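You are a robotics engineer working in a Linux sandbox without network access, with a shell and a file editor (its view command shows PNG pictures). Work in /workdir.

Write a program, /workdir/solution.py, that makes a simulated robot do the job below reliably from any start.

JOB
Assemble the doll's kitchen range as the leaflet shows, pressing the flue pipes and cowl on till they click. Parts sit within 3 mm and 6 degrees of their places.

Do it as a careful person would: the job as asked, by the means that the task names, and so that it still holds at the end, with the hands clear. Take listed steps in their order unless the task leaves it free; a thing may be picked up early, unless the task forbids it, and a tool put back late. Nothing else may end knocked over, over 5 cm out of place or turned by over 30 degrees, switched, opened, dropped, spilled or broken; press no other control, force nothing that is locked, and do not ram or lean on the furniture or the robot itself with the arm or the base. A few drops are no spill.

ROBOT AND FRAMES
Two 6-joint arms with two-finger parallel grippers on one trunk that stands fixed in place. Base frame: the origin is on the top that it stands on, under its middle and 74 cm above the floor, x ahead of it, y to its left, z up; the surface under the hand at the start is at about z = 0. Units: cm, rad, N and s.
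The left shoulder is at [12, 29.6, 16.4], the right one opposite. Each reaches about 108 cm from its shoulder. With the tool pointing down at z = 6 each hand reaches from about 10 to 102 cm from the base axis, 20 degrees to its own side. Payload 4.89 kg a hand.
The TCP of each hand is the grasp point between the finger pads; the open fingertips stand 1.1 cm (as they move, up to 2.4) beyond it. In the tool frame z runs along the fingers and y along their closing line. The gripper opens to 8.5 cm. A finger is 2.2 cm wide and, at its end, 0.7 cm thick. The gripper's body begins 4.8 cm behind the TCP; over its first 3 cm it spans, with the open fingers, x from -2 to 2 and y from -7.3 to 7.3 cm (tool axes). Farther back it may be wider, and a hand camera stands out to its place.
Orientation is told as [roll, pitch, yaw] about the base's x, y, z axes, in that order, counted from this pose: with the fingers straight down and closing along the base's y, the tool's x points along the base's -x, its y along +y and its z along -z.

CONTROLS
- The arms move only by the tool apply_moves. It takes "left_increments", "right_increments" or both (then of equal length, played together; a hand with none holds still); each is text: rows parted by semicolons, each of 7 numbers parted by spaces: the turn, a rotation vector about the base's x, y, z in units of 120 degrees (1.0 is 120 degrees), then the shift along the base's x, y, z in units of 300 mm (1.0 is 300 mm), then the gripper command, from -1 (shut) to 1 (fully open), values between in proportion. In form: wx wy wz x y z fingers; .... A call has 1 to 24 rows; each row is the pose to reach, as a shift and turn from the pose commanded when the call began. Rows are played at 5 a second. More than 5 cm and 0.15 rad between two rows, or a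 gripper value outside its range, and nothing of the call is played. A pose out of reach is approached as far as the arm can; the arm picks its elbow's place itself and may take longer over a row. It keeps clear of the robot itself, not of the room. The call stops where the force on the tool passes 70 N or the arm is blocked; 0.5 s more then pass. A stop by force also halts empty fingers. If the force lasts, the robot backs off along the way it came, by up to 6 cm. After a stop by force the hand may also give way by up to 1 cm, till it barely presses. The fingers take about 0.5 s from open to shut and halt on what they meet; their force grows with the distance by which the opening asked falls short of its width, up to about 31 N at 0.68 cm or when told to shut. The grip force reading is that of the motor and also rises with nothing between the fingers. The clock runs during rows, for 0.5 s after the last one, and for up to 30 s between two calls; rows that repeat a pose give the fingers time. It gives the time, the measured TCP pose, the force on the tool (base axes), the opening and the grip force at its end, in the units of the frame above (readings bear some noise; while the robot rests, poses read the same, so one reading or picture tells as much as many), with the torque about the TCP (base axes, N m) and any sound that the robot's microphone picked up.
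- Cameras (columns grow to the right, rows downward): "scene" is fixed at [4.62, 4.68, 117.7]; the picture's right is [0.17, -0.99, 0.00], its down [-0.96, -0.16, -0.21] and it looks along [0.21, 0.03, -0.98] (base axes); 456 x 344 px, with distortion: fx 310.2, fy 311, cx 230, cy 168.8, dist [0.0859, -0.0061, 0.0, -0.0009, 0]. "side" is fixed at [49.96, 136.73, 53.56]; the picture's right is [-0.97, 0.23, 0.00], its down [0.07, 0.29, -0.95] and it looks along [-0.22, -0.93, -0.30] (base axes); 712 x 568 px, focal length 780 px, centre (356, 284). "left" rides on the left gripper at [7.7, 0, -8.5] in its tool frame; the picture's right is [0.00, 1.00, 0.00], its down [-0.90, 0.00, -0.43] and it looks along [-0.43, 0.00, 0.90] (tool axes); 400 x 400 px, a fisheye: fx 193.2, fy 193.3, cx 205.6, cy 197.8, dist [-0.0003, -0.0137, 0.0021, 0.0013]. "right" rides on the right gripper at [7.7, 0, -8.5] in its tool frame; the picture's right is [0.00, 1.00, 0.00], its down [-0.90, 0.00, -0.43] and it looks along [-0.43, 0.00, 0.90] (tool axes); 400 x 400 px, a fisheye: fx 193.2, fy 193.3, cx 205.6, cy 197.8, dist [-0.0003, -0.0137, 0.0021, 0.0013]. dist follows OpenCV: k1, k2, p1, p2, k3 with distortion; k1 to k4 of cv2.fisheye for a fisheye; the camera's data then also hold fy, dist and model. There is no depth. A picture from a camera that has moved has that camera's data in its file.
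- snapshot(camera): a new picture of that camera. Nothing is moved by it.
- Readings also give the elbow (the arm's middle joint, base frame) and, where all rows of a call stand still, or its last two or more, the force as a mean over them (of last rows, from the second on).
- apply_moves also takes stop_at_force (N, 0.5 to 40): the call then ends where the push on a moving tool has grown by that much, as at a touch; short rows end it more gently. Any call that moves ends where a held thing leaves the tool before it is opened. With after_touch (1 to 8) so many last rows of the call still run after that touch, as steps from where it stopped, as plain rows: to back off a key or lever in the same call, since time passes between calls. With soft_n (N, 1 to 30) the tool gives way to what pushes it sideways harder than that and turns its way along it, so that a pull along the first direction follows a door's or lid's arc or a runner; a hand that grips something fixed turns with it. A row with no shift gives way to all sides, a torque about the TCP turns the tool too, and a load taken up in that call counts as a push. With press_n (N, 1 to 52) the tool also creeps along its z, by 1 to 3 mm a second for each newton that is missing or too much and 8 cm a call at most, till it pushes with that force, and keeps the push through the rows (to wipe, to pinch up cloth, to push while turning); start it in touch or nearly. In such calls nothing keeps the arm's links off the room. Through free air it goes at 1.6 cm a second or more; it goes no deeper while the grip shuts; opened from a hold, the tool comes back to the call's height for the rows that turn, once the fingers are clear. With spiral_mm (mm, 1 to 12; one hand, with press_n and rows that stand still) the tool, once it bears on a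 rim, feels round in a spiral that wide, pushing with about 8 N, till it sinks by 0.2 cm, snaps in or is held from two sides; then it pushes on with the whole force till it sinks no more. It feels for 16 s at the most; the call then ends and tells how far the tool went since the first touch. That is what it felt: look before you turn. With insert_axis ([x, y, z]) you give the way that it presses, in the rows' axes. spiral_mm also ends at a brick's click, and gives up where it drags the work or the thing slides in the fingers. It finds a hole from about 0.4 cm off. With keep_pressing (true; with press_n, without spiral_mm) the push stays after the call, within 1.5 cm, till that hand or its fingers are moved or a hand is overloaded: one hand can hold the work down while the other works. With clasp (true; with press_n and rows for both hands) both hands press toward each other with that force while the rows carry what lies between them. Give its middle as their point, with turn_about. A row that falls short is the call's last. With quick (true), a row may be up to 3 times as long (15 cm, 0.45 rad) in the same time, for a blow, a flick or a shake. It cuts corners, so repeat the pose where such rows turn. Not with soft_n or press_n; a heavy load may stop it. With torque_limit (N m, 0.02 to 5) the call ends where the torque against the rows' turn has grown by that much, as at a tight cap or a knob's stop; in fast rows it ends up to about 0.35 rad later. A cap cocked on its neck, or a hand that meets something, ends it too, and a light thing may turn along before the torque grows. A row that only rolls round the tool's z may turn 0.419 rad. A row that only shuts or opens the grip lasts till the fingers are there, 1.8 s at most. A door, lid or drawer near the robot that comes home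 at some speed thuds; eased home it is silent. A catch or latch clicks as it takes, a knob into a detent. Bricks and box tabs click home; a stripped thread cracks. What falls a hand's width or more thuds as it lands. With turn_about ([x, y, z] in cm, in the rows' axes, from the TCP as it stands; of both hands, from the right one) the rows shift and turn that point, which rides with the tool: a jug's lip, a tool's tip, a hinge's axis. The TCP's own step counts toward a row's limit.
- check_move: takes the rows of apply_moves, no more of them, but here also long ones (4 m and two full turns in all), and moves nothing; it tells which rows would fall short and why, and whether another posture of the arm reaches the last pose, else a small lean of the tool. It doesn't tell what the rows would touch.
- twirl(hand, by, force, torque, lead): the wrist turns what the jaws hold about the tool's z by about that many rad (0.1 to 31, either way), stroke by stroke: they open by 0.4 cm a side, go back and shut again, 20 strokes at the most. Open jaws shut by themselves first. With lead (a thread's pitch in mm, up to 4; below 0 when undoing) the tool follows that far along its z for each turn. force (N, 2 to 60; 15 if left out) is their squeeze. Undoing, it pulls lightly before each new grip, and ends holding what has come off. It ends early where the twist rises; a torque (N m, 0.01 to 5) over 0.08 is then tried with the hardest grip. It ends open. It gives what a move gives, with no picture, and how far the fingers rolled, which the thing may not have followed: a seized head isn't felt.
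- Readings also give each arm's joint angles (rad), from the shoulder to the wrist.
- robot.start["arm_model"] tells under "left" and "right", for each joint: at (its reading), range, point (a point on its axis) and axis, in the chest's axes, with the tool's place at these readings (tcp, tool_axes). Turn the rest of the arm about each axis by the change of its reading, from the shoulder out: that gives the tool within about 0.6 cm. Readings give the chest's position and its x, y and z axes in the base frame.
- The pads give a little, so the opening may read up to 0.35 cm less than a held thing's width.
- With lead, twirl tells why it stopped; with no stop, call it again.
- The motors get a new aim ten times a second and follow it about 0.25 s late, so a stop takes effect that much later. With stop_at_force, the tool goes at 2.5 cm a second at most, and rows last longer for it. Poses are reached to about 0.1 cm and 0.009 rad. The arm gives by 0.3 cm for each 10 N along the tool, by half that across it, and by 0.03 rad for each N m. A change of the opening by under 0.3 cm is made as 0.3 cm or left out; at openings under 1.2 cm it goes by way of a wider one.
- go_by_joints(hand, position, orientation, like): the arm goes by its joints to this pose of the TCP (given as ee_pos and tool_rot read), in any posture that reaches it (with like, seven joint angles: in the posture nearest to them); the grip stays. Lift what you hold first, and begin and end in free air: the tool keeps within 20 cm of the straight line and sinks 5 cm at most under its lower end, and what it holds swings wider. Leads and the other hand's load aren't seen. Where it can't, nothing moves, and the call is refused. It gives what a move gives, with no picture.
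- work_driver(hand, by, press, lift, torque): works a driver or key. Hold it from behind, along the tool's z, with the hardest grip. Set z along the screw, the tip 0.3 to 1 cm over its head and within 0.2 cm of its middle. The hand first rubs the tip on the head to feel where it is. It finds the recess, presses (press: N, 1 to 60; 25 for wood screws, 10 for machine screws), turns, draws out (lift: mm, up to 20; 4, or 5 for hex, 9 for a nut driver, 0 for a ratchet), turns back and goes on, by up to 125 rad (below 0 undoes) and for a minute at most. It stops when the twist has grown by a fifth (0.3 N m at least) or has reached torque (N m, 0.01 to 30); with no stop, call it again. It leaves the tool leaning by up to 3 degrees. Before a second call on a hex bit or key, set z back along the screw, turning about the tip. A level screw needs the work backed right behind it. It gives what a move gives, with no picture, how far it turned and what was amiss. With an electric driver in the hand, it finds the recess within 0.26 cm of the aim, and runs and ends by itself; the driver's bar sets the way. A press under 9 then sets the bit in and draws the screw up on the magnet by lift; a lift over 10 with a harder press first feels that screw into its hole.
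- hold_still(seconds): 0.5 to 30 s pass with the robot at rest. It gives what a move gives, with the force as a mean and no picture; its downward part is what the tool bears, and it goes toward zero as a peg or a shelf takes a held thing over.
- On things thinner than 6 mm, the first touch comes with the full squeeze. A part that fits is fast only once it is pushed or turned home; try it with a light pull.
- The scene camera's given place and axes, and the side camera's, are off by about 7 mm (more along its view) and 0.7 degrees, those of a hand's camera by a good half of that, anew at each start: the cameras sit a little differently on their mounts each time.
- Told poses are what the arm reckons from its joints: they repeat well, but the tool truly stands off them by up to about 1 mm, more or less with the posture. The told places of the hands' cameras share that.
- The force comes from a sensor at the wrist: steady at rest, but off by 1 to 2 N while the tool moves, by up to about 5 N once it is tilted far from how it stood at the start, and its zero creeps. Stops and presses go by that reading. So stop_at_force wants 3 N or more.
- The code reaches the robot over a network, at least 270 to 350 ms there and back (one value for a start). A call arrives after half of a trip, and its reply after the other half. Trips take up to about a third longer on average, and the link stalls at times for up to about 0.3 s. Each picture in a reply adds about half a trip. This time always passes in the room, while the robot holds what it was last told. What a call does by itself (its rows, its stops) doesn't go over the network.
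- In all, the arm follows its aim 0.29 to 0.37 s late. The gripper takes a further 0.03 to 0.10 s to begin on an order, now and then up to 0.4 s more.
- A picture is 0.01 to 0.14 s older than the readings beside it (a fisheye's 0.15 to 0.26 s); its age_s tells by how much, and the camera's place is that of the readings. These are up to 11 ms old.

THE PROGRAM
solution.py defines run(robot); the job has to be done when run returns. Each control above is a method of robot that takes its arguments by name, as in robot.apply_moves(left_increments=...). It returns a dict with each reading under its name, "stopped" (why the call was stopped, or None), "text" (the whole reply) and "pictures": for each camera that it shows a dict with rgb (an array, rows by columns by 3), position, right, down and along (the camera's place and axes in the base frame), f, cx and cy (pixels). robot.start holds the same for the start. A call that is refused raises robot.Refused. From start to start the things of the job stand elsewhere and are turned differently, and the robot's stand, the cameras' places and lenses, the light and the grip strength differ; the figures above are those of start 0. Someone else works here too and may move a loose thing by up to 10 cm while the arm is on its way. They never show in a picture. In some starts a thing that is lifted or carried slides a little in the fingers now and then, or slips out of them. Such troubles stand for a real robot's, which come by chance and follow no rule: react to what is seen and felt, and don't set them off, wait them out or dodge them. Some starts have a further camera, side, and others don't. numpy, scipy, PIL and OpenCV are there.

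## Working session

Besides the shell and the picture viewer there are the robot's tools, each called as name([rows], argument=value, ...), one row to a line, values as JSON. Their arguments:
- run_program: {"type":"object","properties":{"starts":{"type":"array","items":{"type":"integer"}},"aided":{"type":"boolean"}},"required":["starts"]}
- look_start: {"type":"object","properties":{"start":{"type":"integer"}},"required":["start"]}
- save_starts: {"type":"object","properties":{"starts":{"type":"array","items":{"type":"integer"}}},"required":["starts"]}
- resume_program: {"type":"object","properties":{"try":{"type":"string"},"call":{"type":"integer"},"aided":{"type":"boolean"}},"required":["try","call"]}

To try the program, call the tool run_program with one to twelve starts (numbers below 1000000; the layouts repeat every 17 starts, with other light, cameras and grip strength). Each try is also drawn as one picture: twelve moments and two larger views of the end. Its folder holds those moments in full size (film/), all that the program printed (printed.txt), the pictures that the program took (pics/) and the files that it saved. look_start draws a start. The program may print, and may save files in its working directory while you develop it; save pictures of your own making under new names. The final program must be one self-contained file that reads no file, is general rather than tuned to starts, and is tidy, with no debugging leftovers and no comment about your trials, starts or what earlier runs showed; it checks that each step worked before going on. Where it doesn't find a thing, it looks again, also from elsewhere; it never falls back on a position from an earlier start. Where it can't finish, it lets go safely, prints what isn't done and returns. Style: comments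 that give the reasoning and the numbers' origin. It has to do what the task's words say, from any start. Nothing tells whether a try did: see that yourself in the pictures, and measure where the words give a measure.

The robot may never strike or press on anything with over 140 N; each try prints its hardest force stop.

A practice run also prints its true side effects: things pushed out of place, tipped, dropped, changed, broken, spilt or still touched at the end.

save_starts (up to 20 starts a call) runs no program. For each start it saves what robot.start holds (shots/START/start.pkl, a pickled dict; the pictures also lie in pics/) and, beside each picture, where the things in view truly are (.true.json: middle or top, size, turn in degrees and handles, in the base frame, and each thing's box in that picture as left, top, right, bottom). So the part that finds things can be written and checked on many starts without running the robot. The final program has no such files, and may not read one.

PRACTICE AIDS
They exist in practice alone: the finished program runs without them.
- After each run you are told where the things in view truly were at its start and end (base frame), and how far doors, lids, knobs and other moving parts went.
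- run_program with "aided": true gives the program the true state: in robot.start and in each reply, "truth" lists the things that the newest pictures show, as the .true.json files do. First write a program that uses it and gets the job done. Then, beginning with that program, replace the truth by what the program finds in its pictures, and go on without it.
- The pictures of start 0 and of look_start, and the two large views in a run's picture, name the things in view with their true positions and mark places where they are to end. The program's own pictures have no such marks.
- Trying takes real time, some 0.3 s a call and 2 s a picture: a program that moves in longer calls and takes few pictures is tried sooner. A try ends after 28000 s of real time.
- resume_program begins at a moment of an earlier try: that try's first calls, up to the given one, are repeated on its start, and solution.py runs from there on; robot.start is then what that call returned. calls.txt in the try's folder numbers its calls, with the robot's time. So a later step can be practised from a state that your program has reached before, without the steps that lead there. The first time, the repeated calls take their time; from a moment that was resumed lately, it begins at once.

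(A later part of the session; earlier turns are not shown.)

```bash
cd /workdir; cat src/70_plan.py src/55_world.py
```

```text
# --------------------------------------------------------------------------
# Planning: a grasp has to suit both the place where a part lies and the place
# where it goes. Where none does, the part is put down and taken anew.
# --------------------------------------------------------------------------

HOVER = 4.0  # the hand stops so far above a grasp to look
GAPE = 0.6  # the jaws open by so much to let go


class Grasp:
    """The tool's pose in a part's frame."""

    def __init__(self, part, pinch, lean, flip, bite):
        depth, aside, cost = bite
        y, z = flip * pinch.axis, about(pinch.axis, lean) @ (X if pinch.axis[2] else -Z)
        x = cross(y, z)
        self.part, self.pinch, self.cost = part, pinch, pinch.cost + cost
        self.tool = pose(pinch.point + z * (depth - finger_tip(pinch.width)) + x * aside, np.column_stack([x, y, z]))
        self.tips = np.array([(1.1 * s, (pinch.width / 2 + 0.68) * t, finger_tip(pinch.width), 1) for s in (-1, 1) for t in (-1, 1)])
        self.opening = max(pinch.width + GAPE, 1.3)  # under 1.2 cm the jaws would go by way of a wider one

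    def hand(self, wider):
        return hand_shape(round(self.pinch.width + wider, 1))

    @cached_property
    def fits(self):
        return (is_clear([(self.part.plain.shape, np.eye(4))], self.hand(0.25), self.tool, 0.04)
                and is_clear([(self.part.shape, np.eye(4))], self.hand(self.pinch.room), self.tool, 0.1))


@lru_cache(maxsize=None)
def grasps(part):
    return [Grasp(part, pinch, lean, flip, bite) for pinch in part.pinches
            for lean, flip, bite in itertools.product(range(0, 360, 15), (1, -1), BITES)]


def way_back(tool, out=Z):
    """The open hand comes and goes as nearly along a direction as its pads let it."""
    return unit(out - (out @ tool[:3, 1]) * tool[:3, 1])


class Berth:
    """A place where a part is taken or left: a pose on the ground, or else its seat."""

    def __init__(self, part, world, at=None):
        self.part, self.world, self.at = part, world, at
        self.out = Z if at is None else world.way_out(part, at)
        # What is measured along with the part may come nearer than what is known from other pictures.
        things = world.things(part.shape)
        apart = [other.shape for other in world.loose] + [s for s in FIXTURES if at is None or s is not world.holder_of(part, at)]
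        self.fixed, self.loose = ([thing for thing in things if (thing[0] in apart) == loose] for loose in (False, True))
        self.walls = [thing for thing in things if thing[0] is RANGE and at is not None]
        self.poses, self.lean, self.is_roomy, self.pose_for = map(
            lru_cache(maxsize=None), (self.poses, self.lean, self.is_roomy, self.pose_for))

    def poses(self, pinch):
        """The part's pose in each of the turns that make no difference to it."""
        at = self.world.range @ self.part.let_go(pinch) if self.at is None else self.at
        return at @ np.array(self.part.turns)

    def lean(self, grasp):
        """The cost of the tool's lean in each of them, if the wrist and the fingertips are above the ground."""
        tools = self.poses(grasp.pinch) @ grasp.tool
        degrees = np.degrees(np.arccos(np.clip(-tools[:, 2, 2], -1, 1)))
        possible = degrees < 62 if self.at is not None else (degrees < 50) & (grasp.pinch.short < self.part.travel)
        if possible.any():
            tips = (grasp.tips @ tools.transpose(0, 2, 1))[..., :3].reshape(-1, 3)
            possible &= (tips[:, 2] - self.world.ground(tips)).reshape(len(tools), -1).min(axis=1) > 0.08
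        return np.where(possible, (degrees / 35) ** 2, np.inf)

    def ways(self, grasp, tool):
        """The ways of the open and the shut hand, as offsets from a pose."""
        out, travel = self.out, HOVER
        if self.at is None:
            out, travel = self.world.range[:3, :3] @ self.part.out, self.part.travel - grasp.pinch.short + self.part.lead
        return np.outer((0, 0.6, 1.5, HOVER), way_back(tool, self.out)), np.outer((0, 0.3, 0.6, 1), travel * out)

    def is_roomy(self, grasp, index):
        at = self.poses(grasp.pinch)[index]
        tool = at @ grasp.tool
        wider = grasp.opening - grasp.pinch.width if self.at is None else grasp.pinch.room
        for way, hand, own in zip(self.ways(grasp, tool), (grasp.hand(wider), grasp.hand(0)), ([(self.part.plain.shape, at)], [])):
            for offset in way:
                if not all(is_clear(things, hand, shifted(tool, offset), margin)
                           for things, margin in ((self.fixed, 0.08), (self.loose, 0.3), (self.walls, 0.15), (own, 0.08))):
                    return False
        return True

    def pose_for(self, arm, grasp):
        """The turn of the part in which an arm can best use a grasp here, or None."""
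        options, poses = [], self.poses(grasp.pinch)
        for index in np.flatnonzero(np.isfinite(self.lean(grasp))):
            q = arm.kinematics.solve(poses[index] @ grasp.tool, 0.15)
            if q is not None:
                options.append((self.lean(grasp)[index] + abs(q[4] - np.pi / 2) + 0.1 * abs(q[5] - arm.joints[5]), index))
        for _, index in sorted(options):
            tool = poses[index] @ grasp.tool
            ends = [tool] + [shifted(tool, way[-1]) for way in self.ways(grasp, tool)]
            if (grasp.fits and self.is_roomy(grasp, index)
                    and all(can_stand(arm, end, WIDE, self.fixed + self.loose) for end in ends)):
                return poses[index]
        return None


@dataclass
class Move:
    arm: Arm
    grasp: Grasp
    start: np.ndarray  # the part's pose where it is taken
    end: np.ndarray  # and where it is left, in the range's frame
    final: bool
    cost: float
    held: np.ndarray = None  # its pose in the tool frame when it was gripped, or last seen to have slid

    def check_grip(self):
        if self.arm.width < max(0.12, self.grasp.pinch.width - 0.6):
            raise Trouble(f"the {self.grasp.part.name} has slipped out")

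    def fit_held(self, pictures, things):
        """The held part's pose, and the share of its outline that is found, if it has kept its place."""
        shape, guess = self.grasp.part.plain.shape, self.arm.tool @ self.held
        lever = guess[:3, :3] @ (self.grasp.pinch.point - shape.centre)
        return fit(shape, guess, leeway((0.05, 0.02, 0.05), (0.3, 1.5, 0.3), self.arm.tool[:3, :3], lever), pictures, things, (3, 2, 2))

    def fit_slid(self, pictures, things):
        """The same, if it has slid down between the pads and swung about their closing line."""
        shape, guess = self.grasp.part.plain.shape, self.arm.tool @ self.held
        pivot, closing, down = apply(guess, self.grasp.pinch.point), self.arm.tool[:3, 1], -way_back(self.arm.tool)
        known = leeway((0.1, 0.02, 0.4), (0.3, 6, 0.3), np.column_stack([cross(closing, down), closing, down]),
                       pivot - apply(guess, shape.centre))
        guesses = [shifted(turned(guess, about(closing, degrees), pivot), drop * down)
                   for drop in (-0.2, 0.25, 0.7, 1.1) for degrees in (-24, -12, 0, 12, 24)]
        return max((fit(shape, each, known, pictures, things, (6, 4, 3, 2, 2)) for each in guesses), key=lambda result: result[1])


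def transfer(a, b, arms, shunned=()):
    """The cheapest move between two berths. The first arm is preferred, as
    it is out already, and so are grasps and arms that haven't been tried."""
    usable = [grasp for grasp in grasps(a.part) if np.isfinite(a.lean(grasp).min())]
    options = [(grasp.cost + a.lean(grasp).min() + b.lean(grasp).min() + 0.4 * rank + 1.5 * shunned.count(grasp) + 0.3 * shunned.count(arm), arm, grasp)
               for grasp in usable for rank, arm in enumerate(arms)]
    for cost, arm, grasp in sorted(options, key=lambda option: option[0]):
        if np.isfinite(cost) and b.pose_for(arm, grasp) is not None and a.pose_for(arm, grasp) is not None:
            return Move(arm, grasp, a.pose_for(arm, grasp), inverse(b.world.range) @ b.pose_for(arm, grasp), b.at is None, cost)
    return None


def walls_for(part, world):
    return [thing for thing in world.things(part.shape) if thing[0] not in (BOARD, TABLE)]


def free_spots(part, world):
    """The roomiest places on the board behind the range, where both arms reach from all sides."""
    points = apply(world.board, [(x, y, 1) for x in range(9, 19) for y in range(-20, 21)])
    space = distances(walls_for(part, world), points, 12) - 0.08 * np.abs(points[:, 1])
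    best = points[space.argmax()]
    return [best, points[np.argmax(space - 20 * (np.linalg.norm(points - best, axis=1) < 8))]]


def plan_move(part, world, arms, shunned=()):
    """The next move of a part on its way to its seat, or None where it can't be taken."""
    here, seat = Berth(part, world, world.loose[part]), Berth(part, world)
    move = transfer(here, seat, arms, shunned)
    if move or not transfer(here, here, arms):
        return move
    # A stop is a pose in which the part stays, with the poses from which it may be let fall into that.
    stops = [(Berth(part, world, at), []) for at in world.propped_poses(part) if is_clear(here.loose, part.shape, at, 0.5)]
    for spot, rest in itertools.product(free_spots(part, world), rests(part.plain)):
        for heading in (about(Z, a) for a in range(0, 360 // part.order if abs(rest[2, 2]) > 0.99 else 360, 45)):
            stops.append((Berth(part, world, world.laid(part.shape, heading @ rest, spot)),
                          [world.laid(part.shape, heading @ tipped, spot) for tipped in tippings(part.plain, rest)]))
    goals = [seat]
    for _ in range(3):  # backwards from the seat, by one more stop each time
        nearer, routes = [], []
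        for stop, falls in stops:
            onward = next(filter(None, (transfer(stop, goal, arms) for goal in goals)), None) if len(routes) < 3 else None
            if onward:
                nearer.append((stop, falls))
                move = transfer(here, stop, arms, shunned)
                routes += [(move.cost + onward.cost, move)] if move else []
        if routes:
            return min(routes, key=lambda route: route[0])[1]
        falling = [Berth(part, world, at) for _, falls in nearer for at in falls]
        move = next(filter(None, (transfer(here, fall, arms, shunned) for fall in falling)), None)
        if move:
            return move
        goals = [stop for stop, _ in nearer][:10] + falling[:10]
        stops = [each for each in stops if all(each[0] is not stop for stop, _ in nearer)]
    return None


def shoves(part, world, arms):
    """Ways to push a part that can't be taken to where it has more room, the best first:
    the arm, the pose of its shut fingers behind the part, and their shift from there."""
    at, shape, walls = world.loose[part], part.plain.shape, walls_for(part, world)
    middle, skin, first = apply(at, shape.centre), apply(at, shape.skin), room(walls, shape, at, 0.5)
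    hand, options = hand_shape(0.0), []
    for bearing in range(0, 360, 15):
        way = about(Z, bearing) @ X
        for distance in np.arange(0.5, 6.1, 0.5):
            if (room(walls, shape, shifted(at, distance * way), 0.5) < first - 0.1
                    or np.any(world.ground(skin + distance * way) > np.maximum(skin[:, 2], world.ground(skin)) + 0.2)):
                break
            if distance in (2, 4, 6):
                options.append((0.1 * distance - distances(walls, (middle + distance * way)[None], 12)[0], bearing, distance))
    leans = [np.eye(3)] + [about(about(Z, a) @ X, b) for b in (25, 45) for a in range(0, 360, 45)]
    for (_, bearing, distance), lean, roll in itertools.product(sorted(options), leans, (90, -90, 0, 180)):
        way, axes = about(Z, bearing) @ X, lean @ about(Z, bearing + roll) @ DOWN
        tips = np.array([(1.1 * s, 0.68 * t, finger_tip(0)) for s in (-1, 1) for t in (-1, 1)]) @ axes.T
        for behind in np.arange(1.5, shape.radius + 3, 0.4):
            foot = (middle - behind * way - tips.mean(axis=0)) * (1, 1, 0)
            ground = max(world.ground(foot + tips * (1, 1, 0) + s * way + middle[2] * Z).max() for s in (0, distance + 1))
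            tool = pose(foot + (ground + 0.2 - tips[:, 2].min()) * Z, axes)
            if all(is_clear([(shape, at)], hand, shifted(tool, up * Z), 0.3) for up in (0, 1.5)):
                break
        ends = [shifted(tool, offset) for offset in (HOVER * Z, 1.5 * Z, *np.outer((0, 0.3, 0.6, 1), (distance + 0.5) * way))]
        if all(is_clear(walls, hand, end, 0.2) for end in ends):
            yield from ((arm, tool, (distance + 0.5) * way) for arm in arms
                        if all(can_stand(arm, end, 0, world.things()) for end in ends[::5]))


# --------------------------------------------------------------------------
# What is known of where things are.
# --------------------------------------------------------------------------

@lru_cache(maxsize=None)
def hull_of(part):
    """A part's convex hull, about its middle of mass."""
    shape = part.shape
    cloud = np.random.default_rng(0).uniform(shape.low, shape.high, (20000, 3))
    return ConvexHull(shape.skin - cloud[shape.distance(cloud) < 0].mean(axis=0))


def mass_height(part, rotations):
    """How high a part's middle of mass is above a flat top, for rotations (..., 3, 3)."""
    hull = hull_of(part)
    return (-rotations[..., 2, :] @ hull.points[hull.vertices].T).max(axis=-1)


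@lru_cache(maxsize=None)
def rests(part):
    """The ways in which a part can lie on a flat top, as rotations, upright first.
    It lies steadily where no tilt of 12 degrees would lower its middle."""
    tilts = np.array([about(about(Z, a) @ X, 12) for a in range(0, 360, 3)])
    found = []
    for *down, depth in sorted(hull_of(part).equations, key=lambda face: (face[2] > -0.999, -face[3])):
        if any(np.dot(down, t[:3, :3] @ rest[2]) < -0.9 for rest in found for t in part.turns):
            continue
        if part.order == ROUND:
            down = (np.hypot(*down[:2]), 0, down[2])
        rest = swing(down, -Z)
        if mass_height(part, tilts @ rest).min() > -depth - 0.003:
            found.append(rest)
    return found


def tippings(part, rest):
    """Rotations from which a part that is let go falls back into a rest, with 15 degrees to spare."""
    for axis in (X, -X, Y, -Y):
        tipped = np.array([about(axis, a) @ rest for a in range(0, 95, 5)])
        highest = np.argmax(np.diff(mass_height(part, tipped), append=0) < 0)
        if highest > 5:
            yield tipped[highest - 3]


def headings(part, rest):
    """A rest turned about the vertical, in steps that move the part's rim by about a centimetre."""
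    span = 360 / part.order if abs(rest[2, 2]) > 0.99 else 360
    return [about(Z, a) @ rest for a in np.linspace(0, span, int(span * part.shape.radius / 55) + 1, endpoint=False)]


class World:
    def __init__(self):
        self.board = None  # the range's pose at first; it gives the board, what is fixed on that, and the leaflet
        self.range = None  # its pose now: it stands loose, and a push can move it
        self.loose = {}  # the parts that lie about, with their poses
        self.fitted = {}  # the parts in the range, with their poses in it
        self.met = set()  # the names of the parts that have been seen so far

    def fixed(self):
        furniture = [(shape, np.eye(4)) for shape in (TABLE, ROOM, MAST, *FEET)]
        if self.range is None:
            return furniture
        return (furniture + [(shape, self.board) for shape in (BOARD, LEAFLET, *FIXTURES)] + [(RANGE, self.range)]
                + [(part.shape, self.range @ at) for part, at in self.fitted.items()])

    def things(self, *but):
        """Everything but the given shapes."""
        things = self.fixed() + [(part.shape, at) for part, at in self.loose.items()]
        return [thing for thing in things if thing[0] not in but]

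    def place_range(self, at):
        """Takes a measured pose of the range, less the tilt and height that are the arm's own error."""
        level = swing(at[:3, 2], Z) @ at[:3, :3]
        x, y, _ = apply(at, RANGE.centre) - level @ RANGE.centre
        self.range = pose([x, y, BOARD_TOP], level)

    def holder_of(self, part, at):
        """The holder in which a part stands at a pose, if any."""
        foot = apply(inverse(self.board) @ at, part.shape.solids[0].at[:3, 3])
        return next((holder for holder in HOLDERS if part.is_door and abs(at[2, 0]) < 0.2
                     and np.all(np.abs(foot - holder.centre)[:2] < (0.5, 2))), None)

    def propped_poses(self, part):
        """A door that lies flat can't be taken by its faces. It can when it stands on the plinth on the
        side that is far from its knob, leaning by the knob on a side wall, its top beyond the wall's end."""
        if not part.is_door:
            return []
        knob_head = np.array(part.pinches[0].point)
        lean = np.degrees(np.arctan2(0.85, part.shape.high[1] - knob_head[1]))
        rotation = about(X, -lean) @ np.column_stack([-Y, -Z, X])
        skin = part.shape.skin @ rotation.T
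        at = pose([2.35 - knob_head[2], -6.2 - skin[:, 1].max(), PLINTH - skin[:, 2].min()], rotation)
        return [self.range @ pose(rotation=about(Z, a)) @ at for a in (0, 180)]

    def is_propped(self, part, at):
        return any(np.all(np.less(gap(at, propped), (1, 12))) for propped in self.propped_poses(part))

    def way_out(self, part, at):
        """Up, and for a propped door also away from the range's corner."""
        corner = np.sign(apply(inverse(self.range) @ at, part.shape.centre)) * (0.5, 0.5, 0)
        return unit(Z + self.is_propped(part, at) * self.range[:3, :3] @ corner)

    def ground(self, points):
        """Height of the table, the board, the plinth or the fitted hob under each point."""
        heights = np.zeros(len(points))
        if self.range is None:
            return heights
        tops = [(BOARD, self.board), (RANGE, self.range)] + [(p.shape, self.range @ at) for p, at in self.fitted.items() if p.name == "hob"]
        for shape, at in tops:
            box = shape.solids[0]
            local = apply(inverse(at @ box.at), points)
            heights[np.all(np.abs(local[:, :2]) < box.half[:2], axis=1) & (local[:, 2] > -4.5)] = (at @ box.at)[2, 3] + box.half[2]
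        return heights

    def laid(self, shape, rotation, point):
        """The pose of a shape that is let down at a point until it touches."""
        at = pose(point - rotation @ shape.centre, rotation)
        skin = apply(at, shape.skin)
        return shifted(at, Z * (self.ground(skin * (1, 1, 0) + point[2] * Z) - skin[:, 2]).max())

    def tilts(self, shape, point, step):
        """A part that lies across the edge of the board or plinth may lean away from it."""
        ring = np.array([about(Z, a) @ X for a in range(0, 360, 10)])
        heights = self.ground(point + shape.radius * ring)
        if not 0.5 < np.ptp(heights) < 3:
            return [np.eye(3)]
        return [about(cross(heights @ ring, Z), a) for a in range(0, 52, step)]

    def leanings(self, shape, rotation, point):
        """The tilts at which it lies lowest there, as poses."""
        poses = [self.laid(shape, tilt @ rotation, point) for tilt in self.tilts(shape, point, 2)]
        heights = np.array([apply(at, shape.centre)[2] for at in poses])
        return [poses[i] for i in np.flatnonzero(heights == ndimage.minimum_filter1d(heights, 9))]
```

```bash
cd /workdir; cat src/60_sight.py src/65_find.py
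```

```text
# --------------------------------------------------------------------------
# Measuring: a shape's edges are drawn into the pictures, and its pose is
# moved until they lie on the edges that are seen there.
# --------------------------------------------------------------------------

def first_hits(things, eye, rays):
    """Depth and paint of the nearest thing along each unit ray."""
    depths, paints = np.full(len(rays), np.inf), np.full(len(rays), "", dtype="U8")
    for shape, at in things:
        ahead = apply(at, shape.centre) - eye
        near = np.flatnonzero(ahead @ ahead - np.maximum(rays @ ahead, 0) ** 2 < shape.radius ** 2)
        if len(near):
            depth, member = shape.cast(apply(inverse(at), eye), rays[near] @ at[:3, :3])
            nearer = depth < depths[near]
            depths[near[nearer]], paints[near[nearer]] = depth[nearer], shape.paints[member[nearer]]
    return depths, paints


class Picture:
    """A new picture of a hand's camera, with the robot as it stood."""

    def __init__(self, arm):
        data = arm.robot.snapshot(camera=arm.name)["pictures"][arm.name]
        self.arm, self.tool = arm, arm.tool
        self.hand = hand_shape(round(arm.width, 1))
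        other = arm.other.balls(arm.other.tool, WIDE)[:39 if arm.other.load else None]  # a hand's balls would hide its load
        self.robot = np.vstack([arm.balls(arm.tool, WIDE)[:32], other, POLE[3:]])
        self.focal, self.centre = np.array([data["f"], data["fy"]]), np.array([data["cx"], data["cy"]])
        self.lens = [*np.array(data["dist"])[::-1], 1.0]
        self.image = cv2.GaussianBlur(data["rgb"].astype(np.float32), (0, 0), 0.6)
        self.grain = 1 + 3 * np.median(np.linalg.norm(np.diff(self.image[60:220, 80:320], axis=0), axis=2))
        self.paints = None  # worked out when parts are sought in it

    @property
    def camera(self):
        return self.tool @ self.arm.mount

    @property
    def eye(self):
        return self.camera[:3, 3]

    def pixels(self, points):
        local = apply(inverse(self.camera), points)
        radius = np.maximum(np.hypot(local[..., 0], local[..., 1]), 1e-9)
        off_axis = np.arctan2(radius, local[..., 2])
        scale = off_axis * np.polyval(self.lens, off_axis ** 2) / radius
        return local[..., :2] * scale[..., None] * self.focal + self.centre

    def rays(self, pixels):
        flat = (pixels - self.centre) / self.focal
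        off_axis = radius = np.maximum(np.linalg.norm(flat, axis=1), 1e-9)
        for _ in range(3):
            off_axis = radius / np.polyval(self.lens, off_axis ** 2)
        return np.column_stack([flat * (np.sin(off_axis) / radius)[:, None], np.cos(off_axis)]) @ self.camera[:3, :3].T

    def in_field(self, pixels):
        """Within the lens's circle, and above the rows that the hand's body fills."""
        return (np.linalg.norm(pixels - self.centre, axis=-1) < 200) & np.all((pixels > 4) & (pixels < [395, 330]), axis=-1)

    def behind_arms(self, rays, depths):
        ahead = self.robot[:, :3] - self.eye
        along = rays @ ahead.T
        return np.any((along > 0) & (along < depths[:, None])
                      & ((ahead ** 2).sum(axis=1) - along ** 2 < self.robot[:, 3] ** 2), axis=1)

    def shows(self, point, things):
        rays, depths = unit([point - self.eye]), np.array([np.linalg.norm(point - self.eye)])
        return (self.in_field(self.pixels(point)) and not self.behind_arms(rays, depths)[0]
                and first_hits([*things, (self.hand, self.tool)], self.eye, rays)[0][0] > depths[0] - 1)

    def outline(self, shape, at, things):
        """The edge points that should be seen: where they are, the step of one pixel
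        across each edge, and how plain it is: 0 a crease, 1 a change of paint, 2 the silhouette."""
        points, tangents = shape.edges(apply(inverse(at), self.eye))
        kept = np.abs(shape.distance(points)) < 0.02
        points, tangents = apply(at, points[kept]), tangents[kept] @ at[:3, :3].T
        depths = np.linalg.norm(points - self.eye, axis=1)
        rays = (points - self.eye) / depths[:, None]
        across = np.cross(rays, tangents)
        kept = (self.in_field(self.pixels(points)) & (np.linalg.norm(across, axis=1) > 0.25)
                & (first_hits([(shape, at)], self.eye, rays)[0] > depths - 0.03) & ~self.behind_arms(rays, depths))
        points, depths = points[kept], depths[kept]
        steps = unit(across[kept]) * (depths / self.focal[0])[:, None]
        # Within 2.5 pixels of something in front, that thing's edge would be taken for this one.
        kept, sides = np.ones(len(points), bool), []
        for sign in (-1, 1):
            kept &= first_hits(things, self.eye, unit(points + 2.5 * sign * steps - self.eye))[0] > depths - 0.25
            kept &= first_hits([(self.hand, self.tool)], self.eye, unit(points + 3 * sign * steps - self.eye))[0] > 50
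            eye, rays = apply(inverse(at), self.eye), unit(points + 0.6 * sign * steps - self.eye) @ at[:3, :3]
            depth, member = shape.cast(eye, rays)
            paint, depth = np.where(np.isfinite(depth), shape.paints[member], ""), np.minimum(depth, 100)
            sides.append((paint, depth, shape.normals(eye + rays * depth[:, None], member)))
        (paint_a, depth_a, normal_a), (paint_b, depth_b, normal_b) = sides
        plain = (paint_a != paint_b) * (1 + ((paint_a == "") | (paint_b == "")))
        creased = (paint_a != "") & (((normal_a * normal_b).sum(axis=1) < 0.8) | (np.abs(depth_a - depth_b) > 0.5))
        kept &= (plain > 0) | creased
        return points[kept], steps[kept], plain[kept]

    def edges_beside(self, points, steps, reach):
        """For each point, how many steps off the likeliest edge lies, and how sure that edge is (0 to 1)."""
        pixels = self.pixels(points)
        across = self.pixels(points + steps) - pixels
        offsets = np.arange(-reach - 1, reach + 1.01, 0.5)
        line = pixels[:, None] + offsets[:, None] * across[:, None]
        profile = sum(cv2.remap(self.image, (line + aside * across[:, None, ::-1] * [1, -1]).astype(np.float32),
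                                None, cv2.INTER_CUBIC) for aside in (-1.2, 0, 1.2)) / 3
        slope = np.linalg.norm(profile[:, 2:] - profile[:, :-2], axis=2)
        before, here, after = slope[:, :-2], slope[:, 1:-1], slope[:, 2:]
        merit = (here >= np.maximum(before, after)) * here ** 0.7 * np.exp(-0.5 * (offsets[2:-2] / (0.6 * reach)) ** 2)
        best = np.arange(len(points)), merit.argmax(axis=1)
        before, here, after = before[best], here[best], after[best]
        peak = 0.25 * np.clip((before - after) / np.minimum(before - 2 * here + after, -1e-6), -1, 1)
        return offsets[2:-2][best[1]] + peak, (merit[best] > 0) * here ** 2 / (here ** 2 + self.grain ** 2)


def leeway(shifts, degrees, axes=np.eye(3), pivot=(0, 0, 0)):
    """What is known of a pose beforehand, as weights: it is so many cm and degrees
    off along these axes, and turns about a pivot that is given from its middle."""
    spreads = np.concatenate([np.ones(3) * shifts, np.ones(3) * np.radians(degrees)])
    frame = np.block([[axes, 0 * axes], [np.cross(pivot, axes.T).T, axes]])
    return frame @ np.diag(spreads ** -2.0) @ frame.T


# Told poses are off by up to 1 mm with the posture, so no one picture counts for more than this.
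POSTURE = np.linalg.inv(leeway(0.03, 0.15))


def fit(shape, guess, known, pictures, things, reaches=(4, 3, 2, 2), calibrate=None):
    """The pose that matches the pictures' edges, and the share of its outline that is found
    there. With an arm to calibrate, the place of that arm's camera is fitted along with it."""
    at, found, prior = guess, [], np.zeros((12, 12))
    prior[:6, :6], prior[6:, 6:] = known, leeway(0.4, 0.6) if calibrate else leeway(1e-4, 1e-4)
    for reach in reaches:
        centre, found, views = apply(at, shape.centre), [], []
        for picture in pictures:
            points, steps, plain = picture.outline(shape, at, things)
            if np.count_nonzero(plain) < 5:
                continue
            misses, sure = picture.edges_beside(points, steps, reach)
            found.append((sure * np.exp(-0.5 * misses ** 2))[plain > 0])
            normals, axes = steps / (steps ** 2).sum(axis=1)[:, None], picture.tool[:3, :3]
            lever = np.cross(axes.T, centre - picture.eye).T
            # Faint edges count once the plain ones are close.
            views.append((np.hstack([normals, np.cross(points - centre, normals)]), misses,
                          sure * (plain >= min(2, reach - 3)),
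                          np.hstack([np.eye(6), -np.block([[axes, lever], [0 * axes, axes]])])))
        back = np.concatenate([twist(at, guess, shape.centre),
                               twist(calibrate.mount, MOUNT, np.zeros(3)) if calibrate else np.zeros(6)])
        change = np.zeros(12)
        for width in (2 * reach, reach, 0.6 * reach - 0.5, 0.6 * reach - 0.5):
            weights, pull = prior.copy(), prior @ back
            for slopes, misses, sure, chain in views:
                # Edges are good to 0.3 pixels, and about three neighbours share their error.
                trust = sure / (3 * 0.3 ** 2) / (1 + ((misses - slopes @ chain @ change) / width) ** 2) ** 2
                own = slopes.T @ (slopes * trust[:, None])
                softened = chain.T @ np.linalg.inv(np.eye(6) + own @ POSTURE)
                weights += softened @ own @ chain
                pull += softened @ slopes.T @ (trust * misses)
            change = np.linalg.solve(weights, pull)
        at = twisted(at, change[:6], shape.centre)
        if calibrate:
            calibrate.mount = twisted(calibrate.mount, change[6:], np.zeros(3))
    return at, float(np.concatenate(found).mean()) if found else 0.0


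# --------------------------------------------------------------------------
# Finding: each pixel is likened to the kit's paints, and drawings of a part,
# in every way that it can lie, are matched to the patches of its paint.
# --------------------------------------------------------------------------

# Mean and spread of each paint's tone, beside that of the table in the same
# light: the logarithms of brightness, of red over blue and of green over both.
TONES = {"table": ((0, 0, 0), (0.07, 0.02, 0.01)), "board": ((-0.23, 0.2, 0.04), (0.08, 0.02, 0.01)),
         "black": ((-1, -0.08, -0.02), (0.27, 0.07, 0.02)), "coal": ((-1.25, 0.15, -0.07), (0.27, 0.18, 0.04)),
         "silver": ((-0.2, -0.07, -0.01), (0.4, 0.06, 0.02)), "loaf": ((-0.46, 0.85, 0.08), (0.12, 0.1, 0.03)),
         "cream": ((0.02, 0.09, 0.03), (0.15, 0.04, 0.015)), "brass": ((-0.75, 1, 0.28), (0.35, 0.33, 0.1)),
         "copper": ((-0.7, 0.85, -0.05), (0.55, 0.35, 0.05)), "blue": ((-0.66, -0.64, 0), (0.25, 0.17, 0.03)),
         "lining": ((-1, 1.1, -0.08), (0.7, 0.45, 0.07)),
         "green": ((-1.3, -0.12, 0.3), (0.5, 0.1, 0.1)), "slate": ((-0.7, -0.03, -0.02), (0.25, 0.1, 0.03))}
PAINTS = list(TONES)[2:]
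GROUNDS = {"table": 3, "board": 3, "slate": 3, "black": 10}  # what parts may lie on, and how much likelier it is than a part
ANY, SEEN = len(PAINTS), len(PAINTS) + 1  # two more layers of a picture's paints
EDGES_ALONE = 0.13  # edges alone agree more easily than edges and paints, by about so much
SEARCHED = ((-6, 54), (-58, 58))  # the table between the robot's bases, the leaflet and its edges


def tone_of(colours):
    return np.log(colours + 8) @ np.float32([[1 / 3, 1, -0.5], [1 / 3, 0, 1], [1 / 3, -1, -0.5]])


def local_median(tone, counted, window):
    """The other pixels are set to the lowest and the highest value in turn, which doesn't sway it."""
    scale, level = np.float32([80, 200, 400]), np.median(tone[counted | ~counted.any()], axis=0)
    others = (np.cumsum(~counted).reshape(400, 400, 1) % 2) * 255
    coded = np.clip(np.where(counted[..., None], (tone - level) * scale + 128.5, others), 0, 255)
    return (cv2.medianBlur(np.uint8(coded), window) - np.float32(128)) / scale + level


def tones(picture, world):
    """The picture's tones with the light taken out, and masks of where each kind of bare ground would be seen."""
    pixels = np.stack(np.meshgrid(*[np.arange(0.5, 400, 2)] * 2), axis=-1).reshape(-1, 2)
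    rays = picture.rays(pixels)
    depths, paints = first_hits([*world.fixed(), (picture.hand, picture.tool)], picture.eye, rays)
    paints[~picture.in_field(pixels) | picture.behind_arms(rays, depths)] = ""
    if world.range is None:
        paints[paints == "table"] = "board"
    masks = {ground: cv2.resize(np.uint8(paints == ground).reshape(200, 200), (400, 400), interpolation=cv2.INTER_NEAREST)
             for ground in GROUNDS}
    tone = tone_of(picture.image)
    light = tone - masks["board"][..., None] * np.float32(TONES["board"][0])
    pale = cv2.erode(masks["table"] + masks["board"], np.ones((5, 5))) > 0
    rough = local_median(light, pale, 201)
    if world.range is not None:
        # Then over 10 cm, with dark pixels counted a quarter: the hob would fill most of that.
        counted = pale & ((light - rough)[..., 0] > -0.4) | pale & (np.arange(400) % 4 == 0)
        rough = local_median(light, counted, int(5 * picture.focal[0] / (picture.eye[2] + 2)) * 2 + 1)
    return tone - rough, masks


def paint_layers(picture, world):
    """For each pixel how like each paint it is, how unlike the ground, and whether it is seen."""
    if picture.paints is None:
        tone, masks = tones(picture, world)

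        def density(mean, spread):
            return (1 + (((tone - np.float32(mean)) / np.float32(spread)) ** 2).sum(axis=-1) / 6) ** -4.5 / np.prod(spread)

        ground = 1e-9
        for name, mask in masks.items():
            mean, spread = TONES[name]
            shadow = density(np.add(mean, (-0.3, 0, 0)), np.multiply(spread, (2, 1.5, 1.5)))
            ground = ground + cv2.dilate(mask, np.ones((5, 5))) * GROUNDS[name] * (density(mean, spread) + shadow / 6)
        each = np.dstack([density(*TONES[paint]) for paint in PAINTS])
        best = each.max(axis=-1, keepdims=True)
        painted = best / (best + ground[..., None])
        layers = np.dstack([painted * np.sqrt(each / best), painted, np.ones((400, 400))])
        picture.paints = np.uint8(255 * layers * cv2.erode(sum(masks.values()), np.ones((5, 5)))[..., None])
    return picture.paints


def layers_at(picture, world, points):
    column, row = np.moveaxis(np.clip(picture.pixels(points).round().astype(int), 0, 399), -1, 0)
    return paint_layers(picture, world)[row, column].astype(np.float32) / 255


class Patch:
    """The paints about a point of a picture, on a grid that suits a shape's size."""

    def __init__(self, picture, world, shape, middle, slide):
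        self.shape, self.eye, self.slide = shape, picture.eye, slide
        cells = np.stack(np.meshgrid(*[np.arange(-18 - slide, 19 + slide)] * 2), axis=-1)
        self.grid = middle + (shape.radius + 0.4) / 17 * cells @ swing(Z, middle - self.eye)[:, :2].T
        self.layers = layers_at(picture, world, self.grid)
        self.rays = unit(self.grid[slide:slide + 37, slide:slide + 37].reshape(-1, 3) - self.eye)

    def match(self, at):
        """Slides a drawing of the shape over the patch. Gives the best share of pixels that agree,
        among those in the drawing and the painted ones just outside it, and where that is."""
        paints = first_hits([(self.shape, at)], self.eye, self.rays)[1].reshape(37, 37)

        def overlap(layer, mask):
            return cv2.matchTemplate(np.ascontiguousarray(self.layers[..., layer]), np.float32(mask), cv2.TM_CCORR)

        inside = paints != ""
        filled = ndimage.binary_fill_holes(inside)
        ring = ndimage.binary_dilation(filled, iterations=3) & ~filled
        agree = sum(overlap(PAINTS.index(paint), paints == paint) for paint in np.unique(paints[inside]))
        share = agree / (0.7 * overlap(SEEN, inside) + 0.3 * inside.sum() + overlap(ANY, ring) + 1)
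        row, column = np.unravel_index(share.argmax(), share.shape)
        return share.max(), self.grid[row + 18, column + 18]


def sighted(world, shape, rotation, eye, point):
    """The pose of a shape that lies on the line of sight through a point."""
    for _ in range(2):
        at = world.laid(shape, rotation, point)
        point = eye + (point - eye) * (apply(at, shape.centre)[2] - eye[2]) / (point[2] - eye[2])
    return world.laid(shape, rotation, point)


def showing(pictures, point, things):
    """The pictures that show a point, the nearest first."""
    pictures = [p for p in pictures if np.linalg.norm(p.eye - point) < 42 and p.shows(point, things)]
    return sorted(pictures, key=lambda p: np.linalg.norm(p.eye - point))


def paint_map(pictures, world):
    """The paints as from above, at 0.4 cm a cell; near pictures count most."""
    grid = np.stack(np.meshgrid(*(np.arange(*span, 0.4) for span in SEARCHED), [1.6], indexing="ij"), axis=-1)[:, :, 0]
    total = sum(layers_at(p, world, grid) * (30 / np.linalg.norm(grid - p.eye, axis=-1, keepdims=True)) ** 10
                for p in pictures)
    return grid, total / (total[..., SEEN:] + 0.02)


def spots(shape, grid, layers):
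    """Where there are patches of a shape's main paint that have about its size."""
    paint = layers[..., PAINTS.index(shape.paints[0])]
    heat = ndimage.gaussian_filter(paint, shape.radius) - 0.7 * ndimage.gaussian_filter(paint, 2.5 * shape.radius)
    peaks = (heat == ndimage.maximum_filter(heat, 7)) & (heat > 0.2 * heat.max()) & (heat > 0.02)
    return grid[peaks][np.argsort(-heat[peaks])[:12]]


def settle(part, guess, pictures, world, reaches=(4, 3, 2, 2)):
    """Fits a loose part. Where that comes near to a way in which it can lie, it does lie so."""
    things, part = world.things(part.shape), part.plain
    shape = part.shape
    at, found = fit(shape, guess, leeway((0.5, 0.5, 0.15), (6, 6, 15)), pictures, things, reaches)
    lying = []
    for rest in rests(part):
        down = min(((at @ spin)[:3, :3] @ -rest[2] for spin in part.turns), key=lambda d: d[2])
        if down[2] < -0.5:
            lying += world.leanings(shape, swing(down, -Z) @ at[:3, :3], apply(at, shape.centre))
    guess = min(lying, key=lambda p: gap(p, at)[1], default=None)
    if guess is None or gap(guess, at)[1] > 35:
        return at, found
    slack = 0.5 if len(world.tilts(shape, apply(at, shape.centre), 30)) == 1 else 2
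    snapped = fit(shape, guess, leeway((0.3, 0.3, 0.04), (slack, slack, 8)), pictures, things, (3, 2))
    return snapped if snapped[1] > found - 0.1 else (at, found)


def spun(part, at, pictures):
    """Turns a round part about its axis to where its wires stand out most from what lies beside them."""
    if not part.wires:
        return at
    marks = np.vstack([apply(rod.at, spread(rod.half[2], 0.1)[:, None] * Z) for rod in part.wires])
    spins = [pose(rotation=about(Z, a)) for a in range(360)]
    points, score = np.array([apply(at @ spin, marks) for spin in spins]), np.zeros(len(spins))
    for picture in pictures:
        away = (points - picture.eye).reshape(-1, 3)
        front = first_hits([(part.plain.shape, at), (picture.hand, picture.tool)], picture.eye, unit(away))[0]
        seen = (front > np.linalg.norm(away, axis=1)).reshape(len(spins), -1)
        tone = tone_of(cv2.remap(picture.image, np.float32(picture.pixels(points)), None, cv2.INTER_LINEAR))
        odd = (tone - ndimage.median_filter(tone, (51, 1, 1), mode="wrap")) / (0.1, 0.1, 0.02)
        score += (np.minimum(np.linalg.norm(odd, axis=2), 4) * seen).sum(axis=1) / np.linalg.norm(away[0]) ** 2
    return at @ spins[ndimage.gaussian_filter1d(score, 2, mode="wrap").argmax()]


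def merit(part, at, found, pictures, world):
    """How well a pose explains the pictures' paints and edges, from 0 to 1. Some
    parts look much the same upside down, and few do lie so: that counts for less."""
    shape = part.plain.shape
    paint = np.mean([Patch(p, world, shape, apply(at, shape.centre), 1).match(at)[0] for p in pictures])
    usual = at[2, 2] > 0.6 or part.is_door or "pipe" in part.name
    skin = apply(at, shape.skin)
    lies = abs((skin[:, 2] - world.ground(skin)).min()) < 0.3
    return paint * (0.3 + 0.7 * found) * (1 if usual else 0.85) * (1 if lies else 0.75)


def recognise(part, point, pictures, world):
    """The merit and pose of a part, if it is the thing that lies at about this point."""
    plain, shape, pictures = part.plain, part.plain.shape, showing(pictures, point, world.fixed())[:3]
    if not pictures:
        return 0.0, None
    patch, tries = Patch(pictures[0], world, shape, point, 12), []
    for rest, tilt in itertools.product(rests(plain), world.tilts(shape, point, 14)):
        matches = [(*patch.match(sighted(world, shape, tilt @ rotation, patch.eye, point)), tilt @ rotation)
                   for rotation in headings(plain, rest)]
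        shares = np.array([match[0] for match in matches])
        peaks = np.flatnonzero(shares == ndimage.maximum_filter1d(shares, 3, mode="wrap"))
        tries += [(*matches[i], rest is rests(plain)[0]) for i in peaks[np.argsort(-shares[peaks])[:4]]]
    tries.sort(key=lambda t: -t[0])
    results = [(0.0, None)]
    for share, where, rotation, _ in [t for t in tries if t[3]][:2] + [t for t in tries if not t[3]][:4]:
        if share > max(0.2, 0.7 * tries[0][0]):
            at, found = settle(part, sighted(world, shape, rotation, patch.eye, where), pictures, world)
            results.append((merit(part, at, found, pictures, world), at))
    return max(results, key=lambda r: r[0])


def find_range(pictures):
    """The range's rough pose: it is the only green thing on the table, and it faces the robot."""
    world = World()
    grid, layers = paint_map(pictures, world)
    heat = ndimage.gaussian_filter(layers[..., PAINTS.index("green")], 10)
    point = grid.reshape(-1, 3)[heat.argmax()]
    picture = min(pictures, key=lambda p: np.linalg.norm(p.eye - point))
    height = BOARD_TOP + RANGE.centre[2]

    def at_height(p):
        return picture.eye + (p - picture.eye) * (height - picture.eye[2]) / (p[2] - picture.eye[2])

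    def standing(p, yaw):
        return pose(at_height(p) - about(Z, yaw) @ RANGE.centre, about(Z, yaw))

    patch = Patch(picture, world, RANGE, at_height(point), 12)
    share, where, yaw = max(((*patch.match(standing(point, yaw)), yaw) for yaw in range(-40, 41, 5)), key=lambda t: t[0])
    for p in pictures:
        p.paints = None  # they were worked out without the board
    return standing(where, yaw) if share > 0.4 else None


def in_holder(part, guess, pictures, world, least_yellow):
    """The merit and pose of a door, if it stands at about this pose or the other way round. Its faces
    then look like the board, so its edges tell, and the yellow of its knob which way it faces."""
    shape, middle = part.shape, apply(guess, part.shape.solids[0].at[:3, 3])
    views = showing(pictures, middle + Z, world.fixed())[:4]

    def yellowness(at):
        spot, total = apply(at, part.pinches[0].point), 0
        for p in views:
            if shape.paints[shape.cast(apply(inverse(at), p.eye), unit([spot - p.eye]) @ at[:3, :3])[1][0]] == "brass":
                ring = np.array([swing(Z, spot - p.eye) @ about(Z, a) @ X for a in range(0, 360, 45)])
                pixels = np.float32(p.pixels(spot + np.array([0.2 * ring, 0.9 * ring])))
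                inner, outer = tone_of(cv2.remap(p.image, pixels, None, cv2.INTER_LINEAR)) @ (0, 1, 3)
                total += np.percentile(inner, 75) - np.median(outer) - 0.25
        return total

    guess = max(guess, turned(guess, about(Z, 180), middle), key=yellowness)
    at, found = fit(shape, guess, leeway((0.1, 0.2, 0.03), (0.5, 1.5, 0.7)), views, world.things(shape), (3, 3, 2, 2))
    return (found - EDGES_ALONE, at) if views and yellowness(at) > least_yellow else (0.0, None)


def identify(parts, pictures, world):
    """Enters the parts that the pictures show. Parts of one paint can pass
    for each other, so the places are shared out for the best sum of merits."""
    grid, layers = paint_map(pictures, world)
    places, claims = [], {}
    for row, part in enumerate(parts):
        results = [recognise(part, point, pictures, world) for point in spots(part.shape, grid, layers)]
        results += [in_holder(part, world.board @ pose(holder.centre * (1, 1, 0)), pictures, world, 0.2)
                    for holder, slot in HOLDERS.items() if part.is_door and 0 < slot - 2 * part.shape.high[1] < 0.5]
        for score, at in results:
            if score > 0.2:
                middle = apply(at, part.shape.centre)
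                column = next((i for i, p in enumerate(places) if np.linalg.norm(p - middle) < 1.6), len(places))
                places[column:column + 1] = [middle]
                claims[row, column] = max(claims.get((row, column), (0, None)), (score, at), key=lambda r: r[0])
    merits = np.array([[claims.get((row, column), [0])[0] for column in range(len(places))] for row in range(len(parts))])
    for row, column in sorted(zip(*linear_sum_assignment(-merits ** 2)), key=lambda pair: -merits[pair]):
        others = [(part.shape, at) for part, at in world.loose.items()]
        if merits[row, column] and distances(others, places[column][None], 2)[0] > 0.9:
            world.loose[parts[row]] = claims[row, column][1]
            world.met.add(parts[row].name)
```

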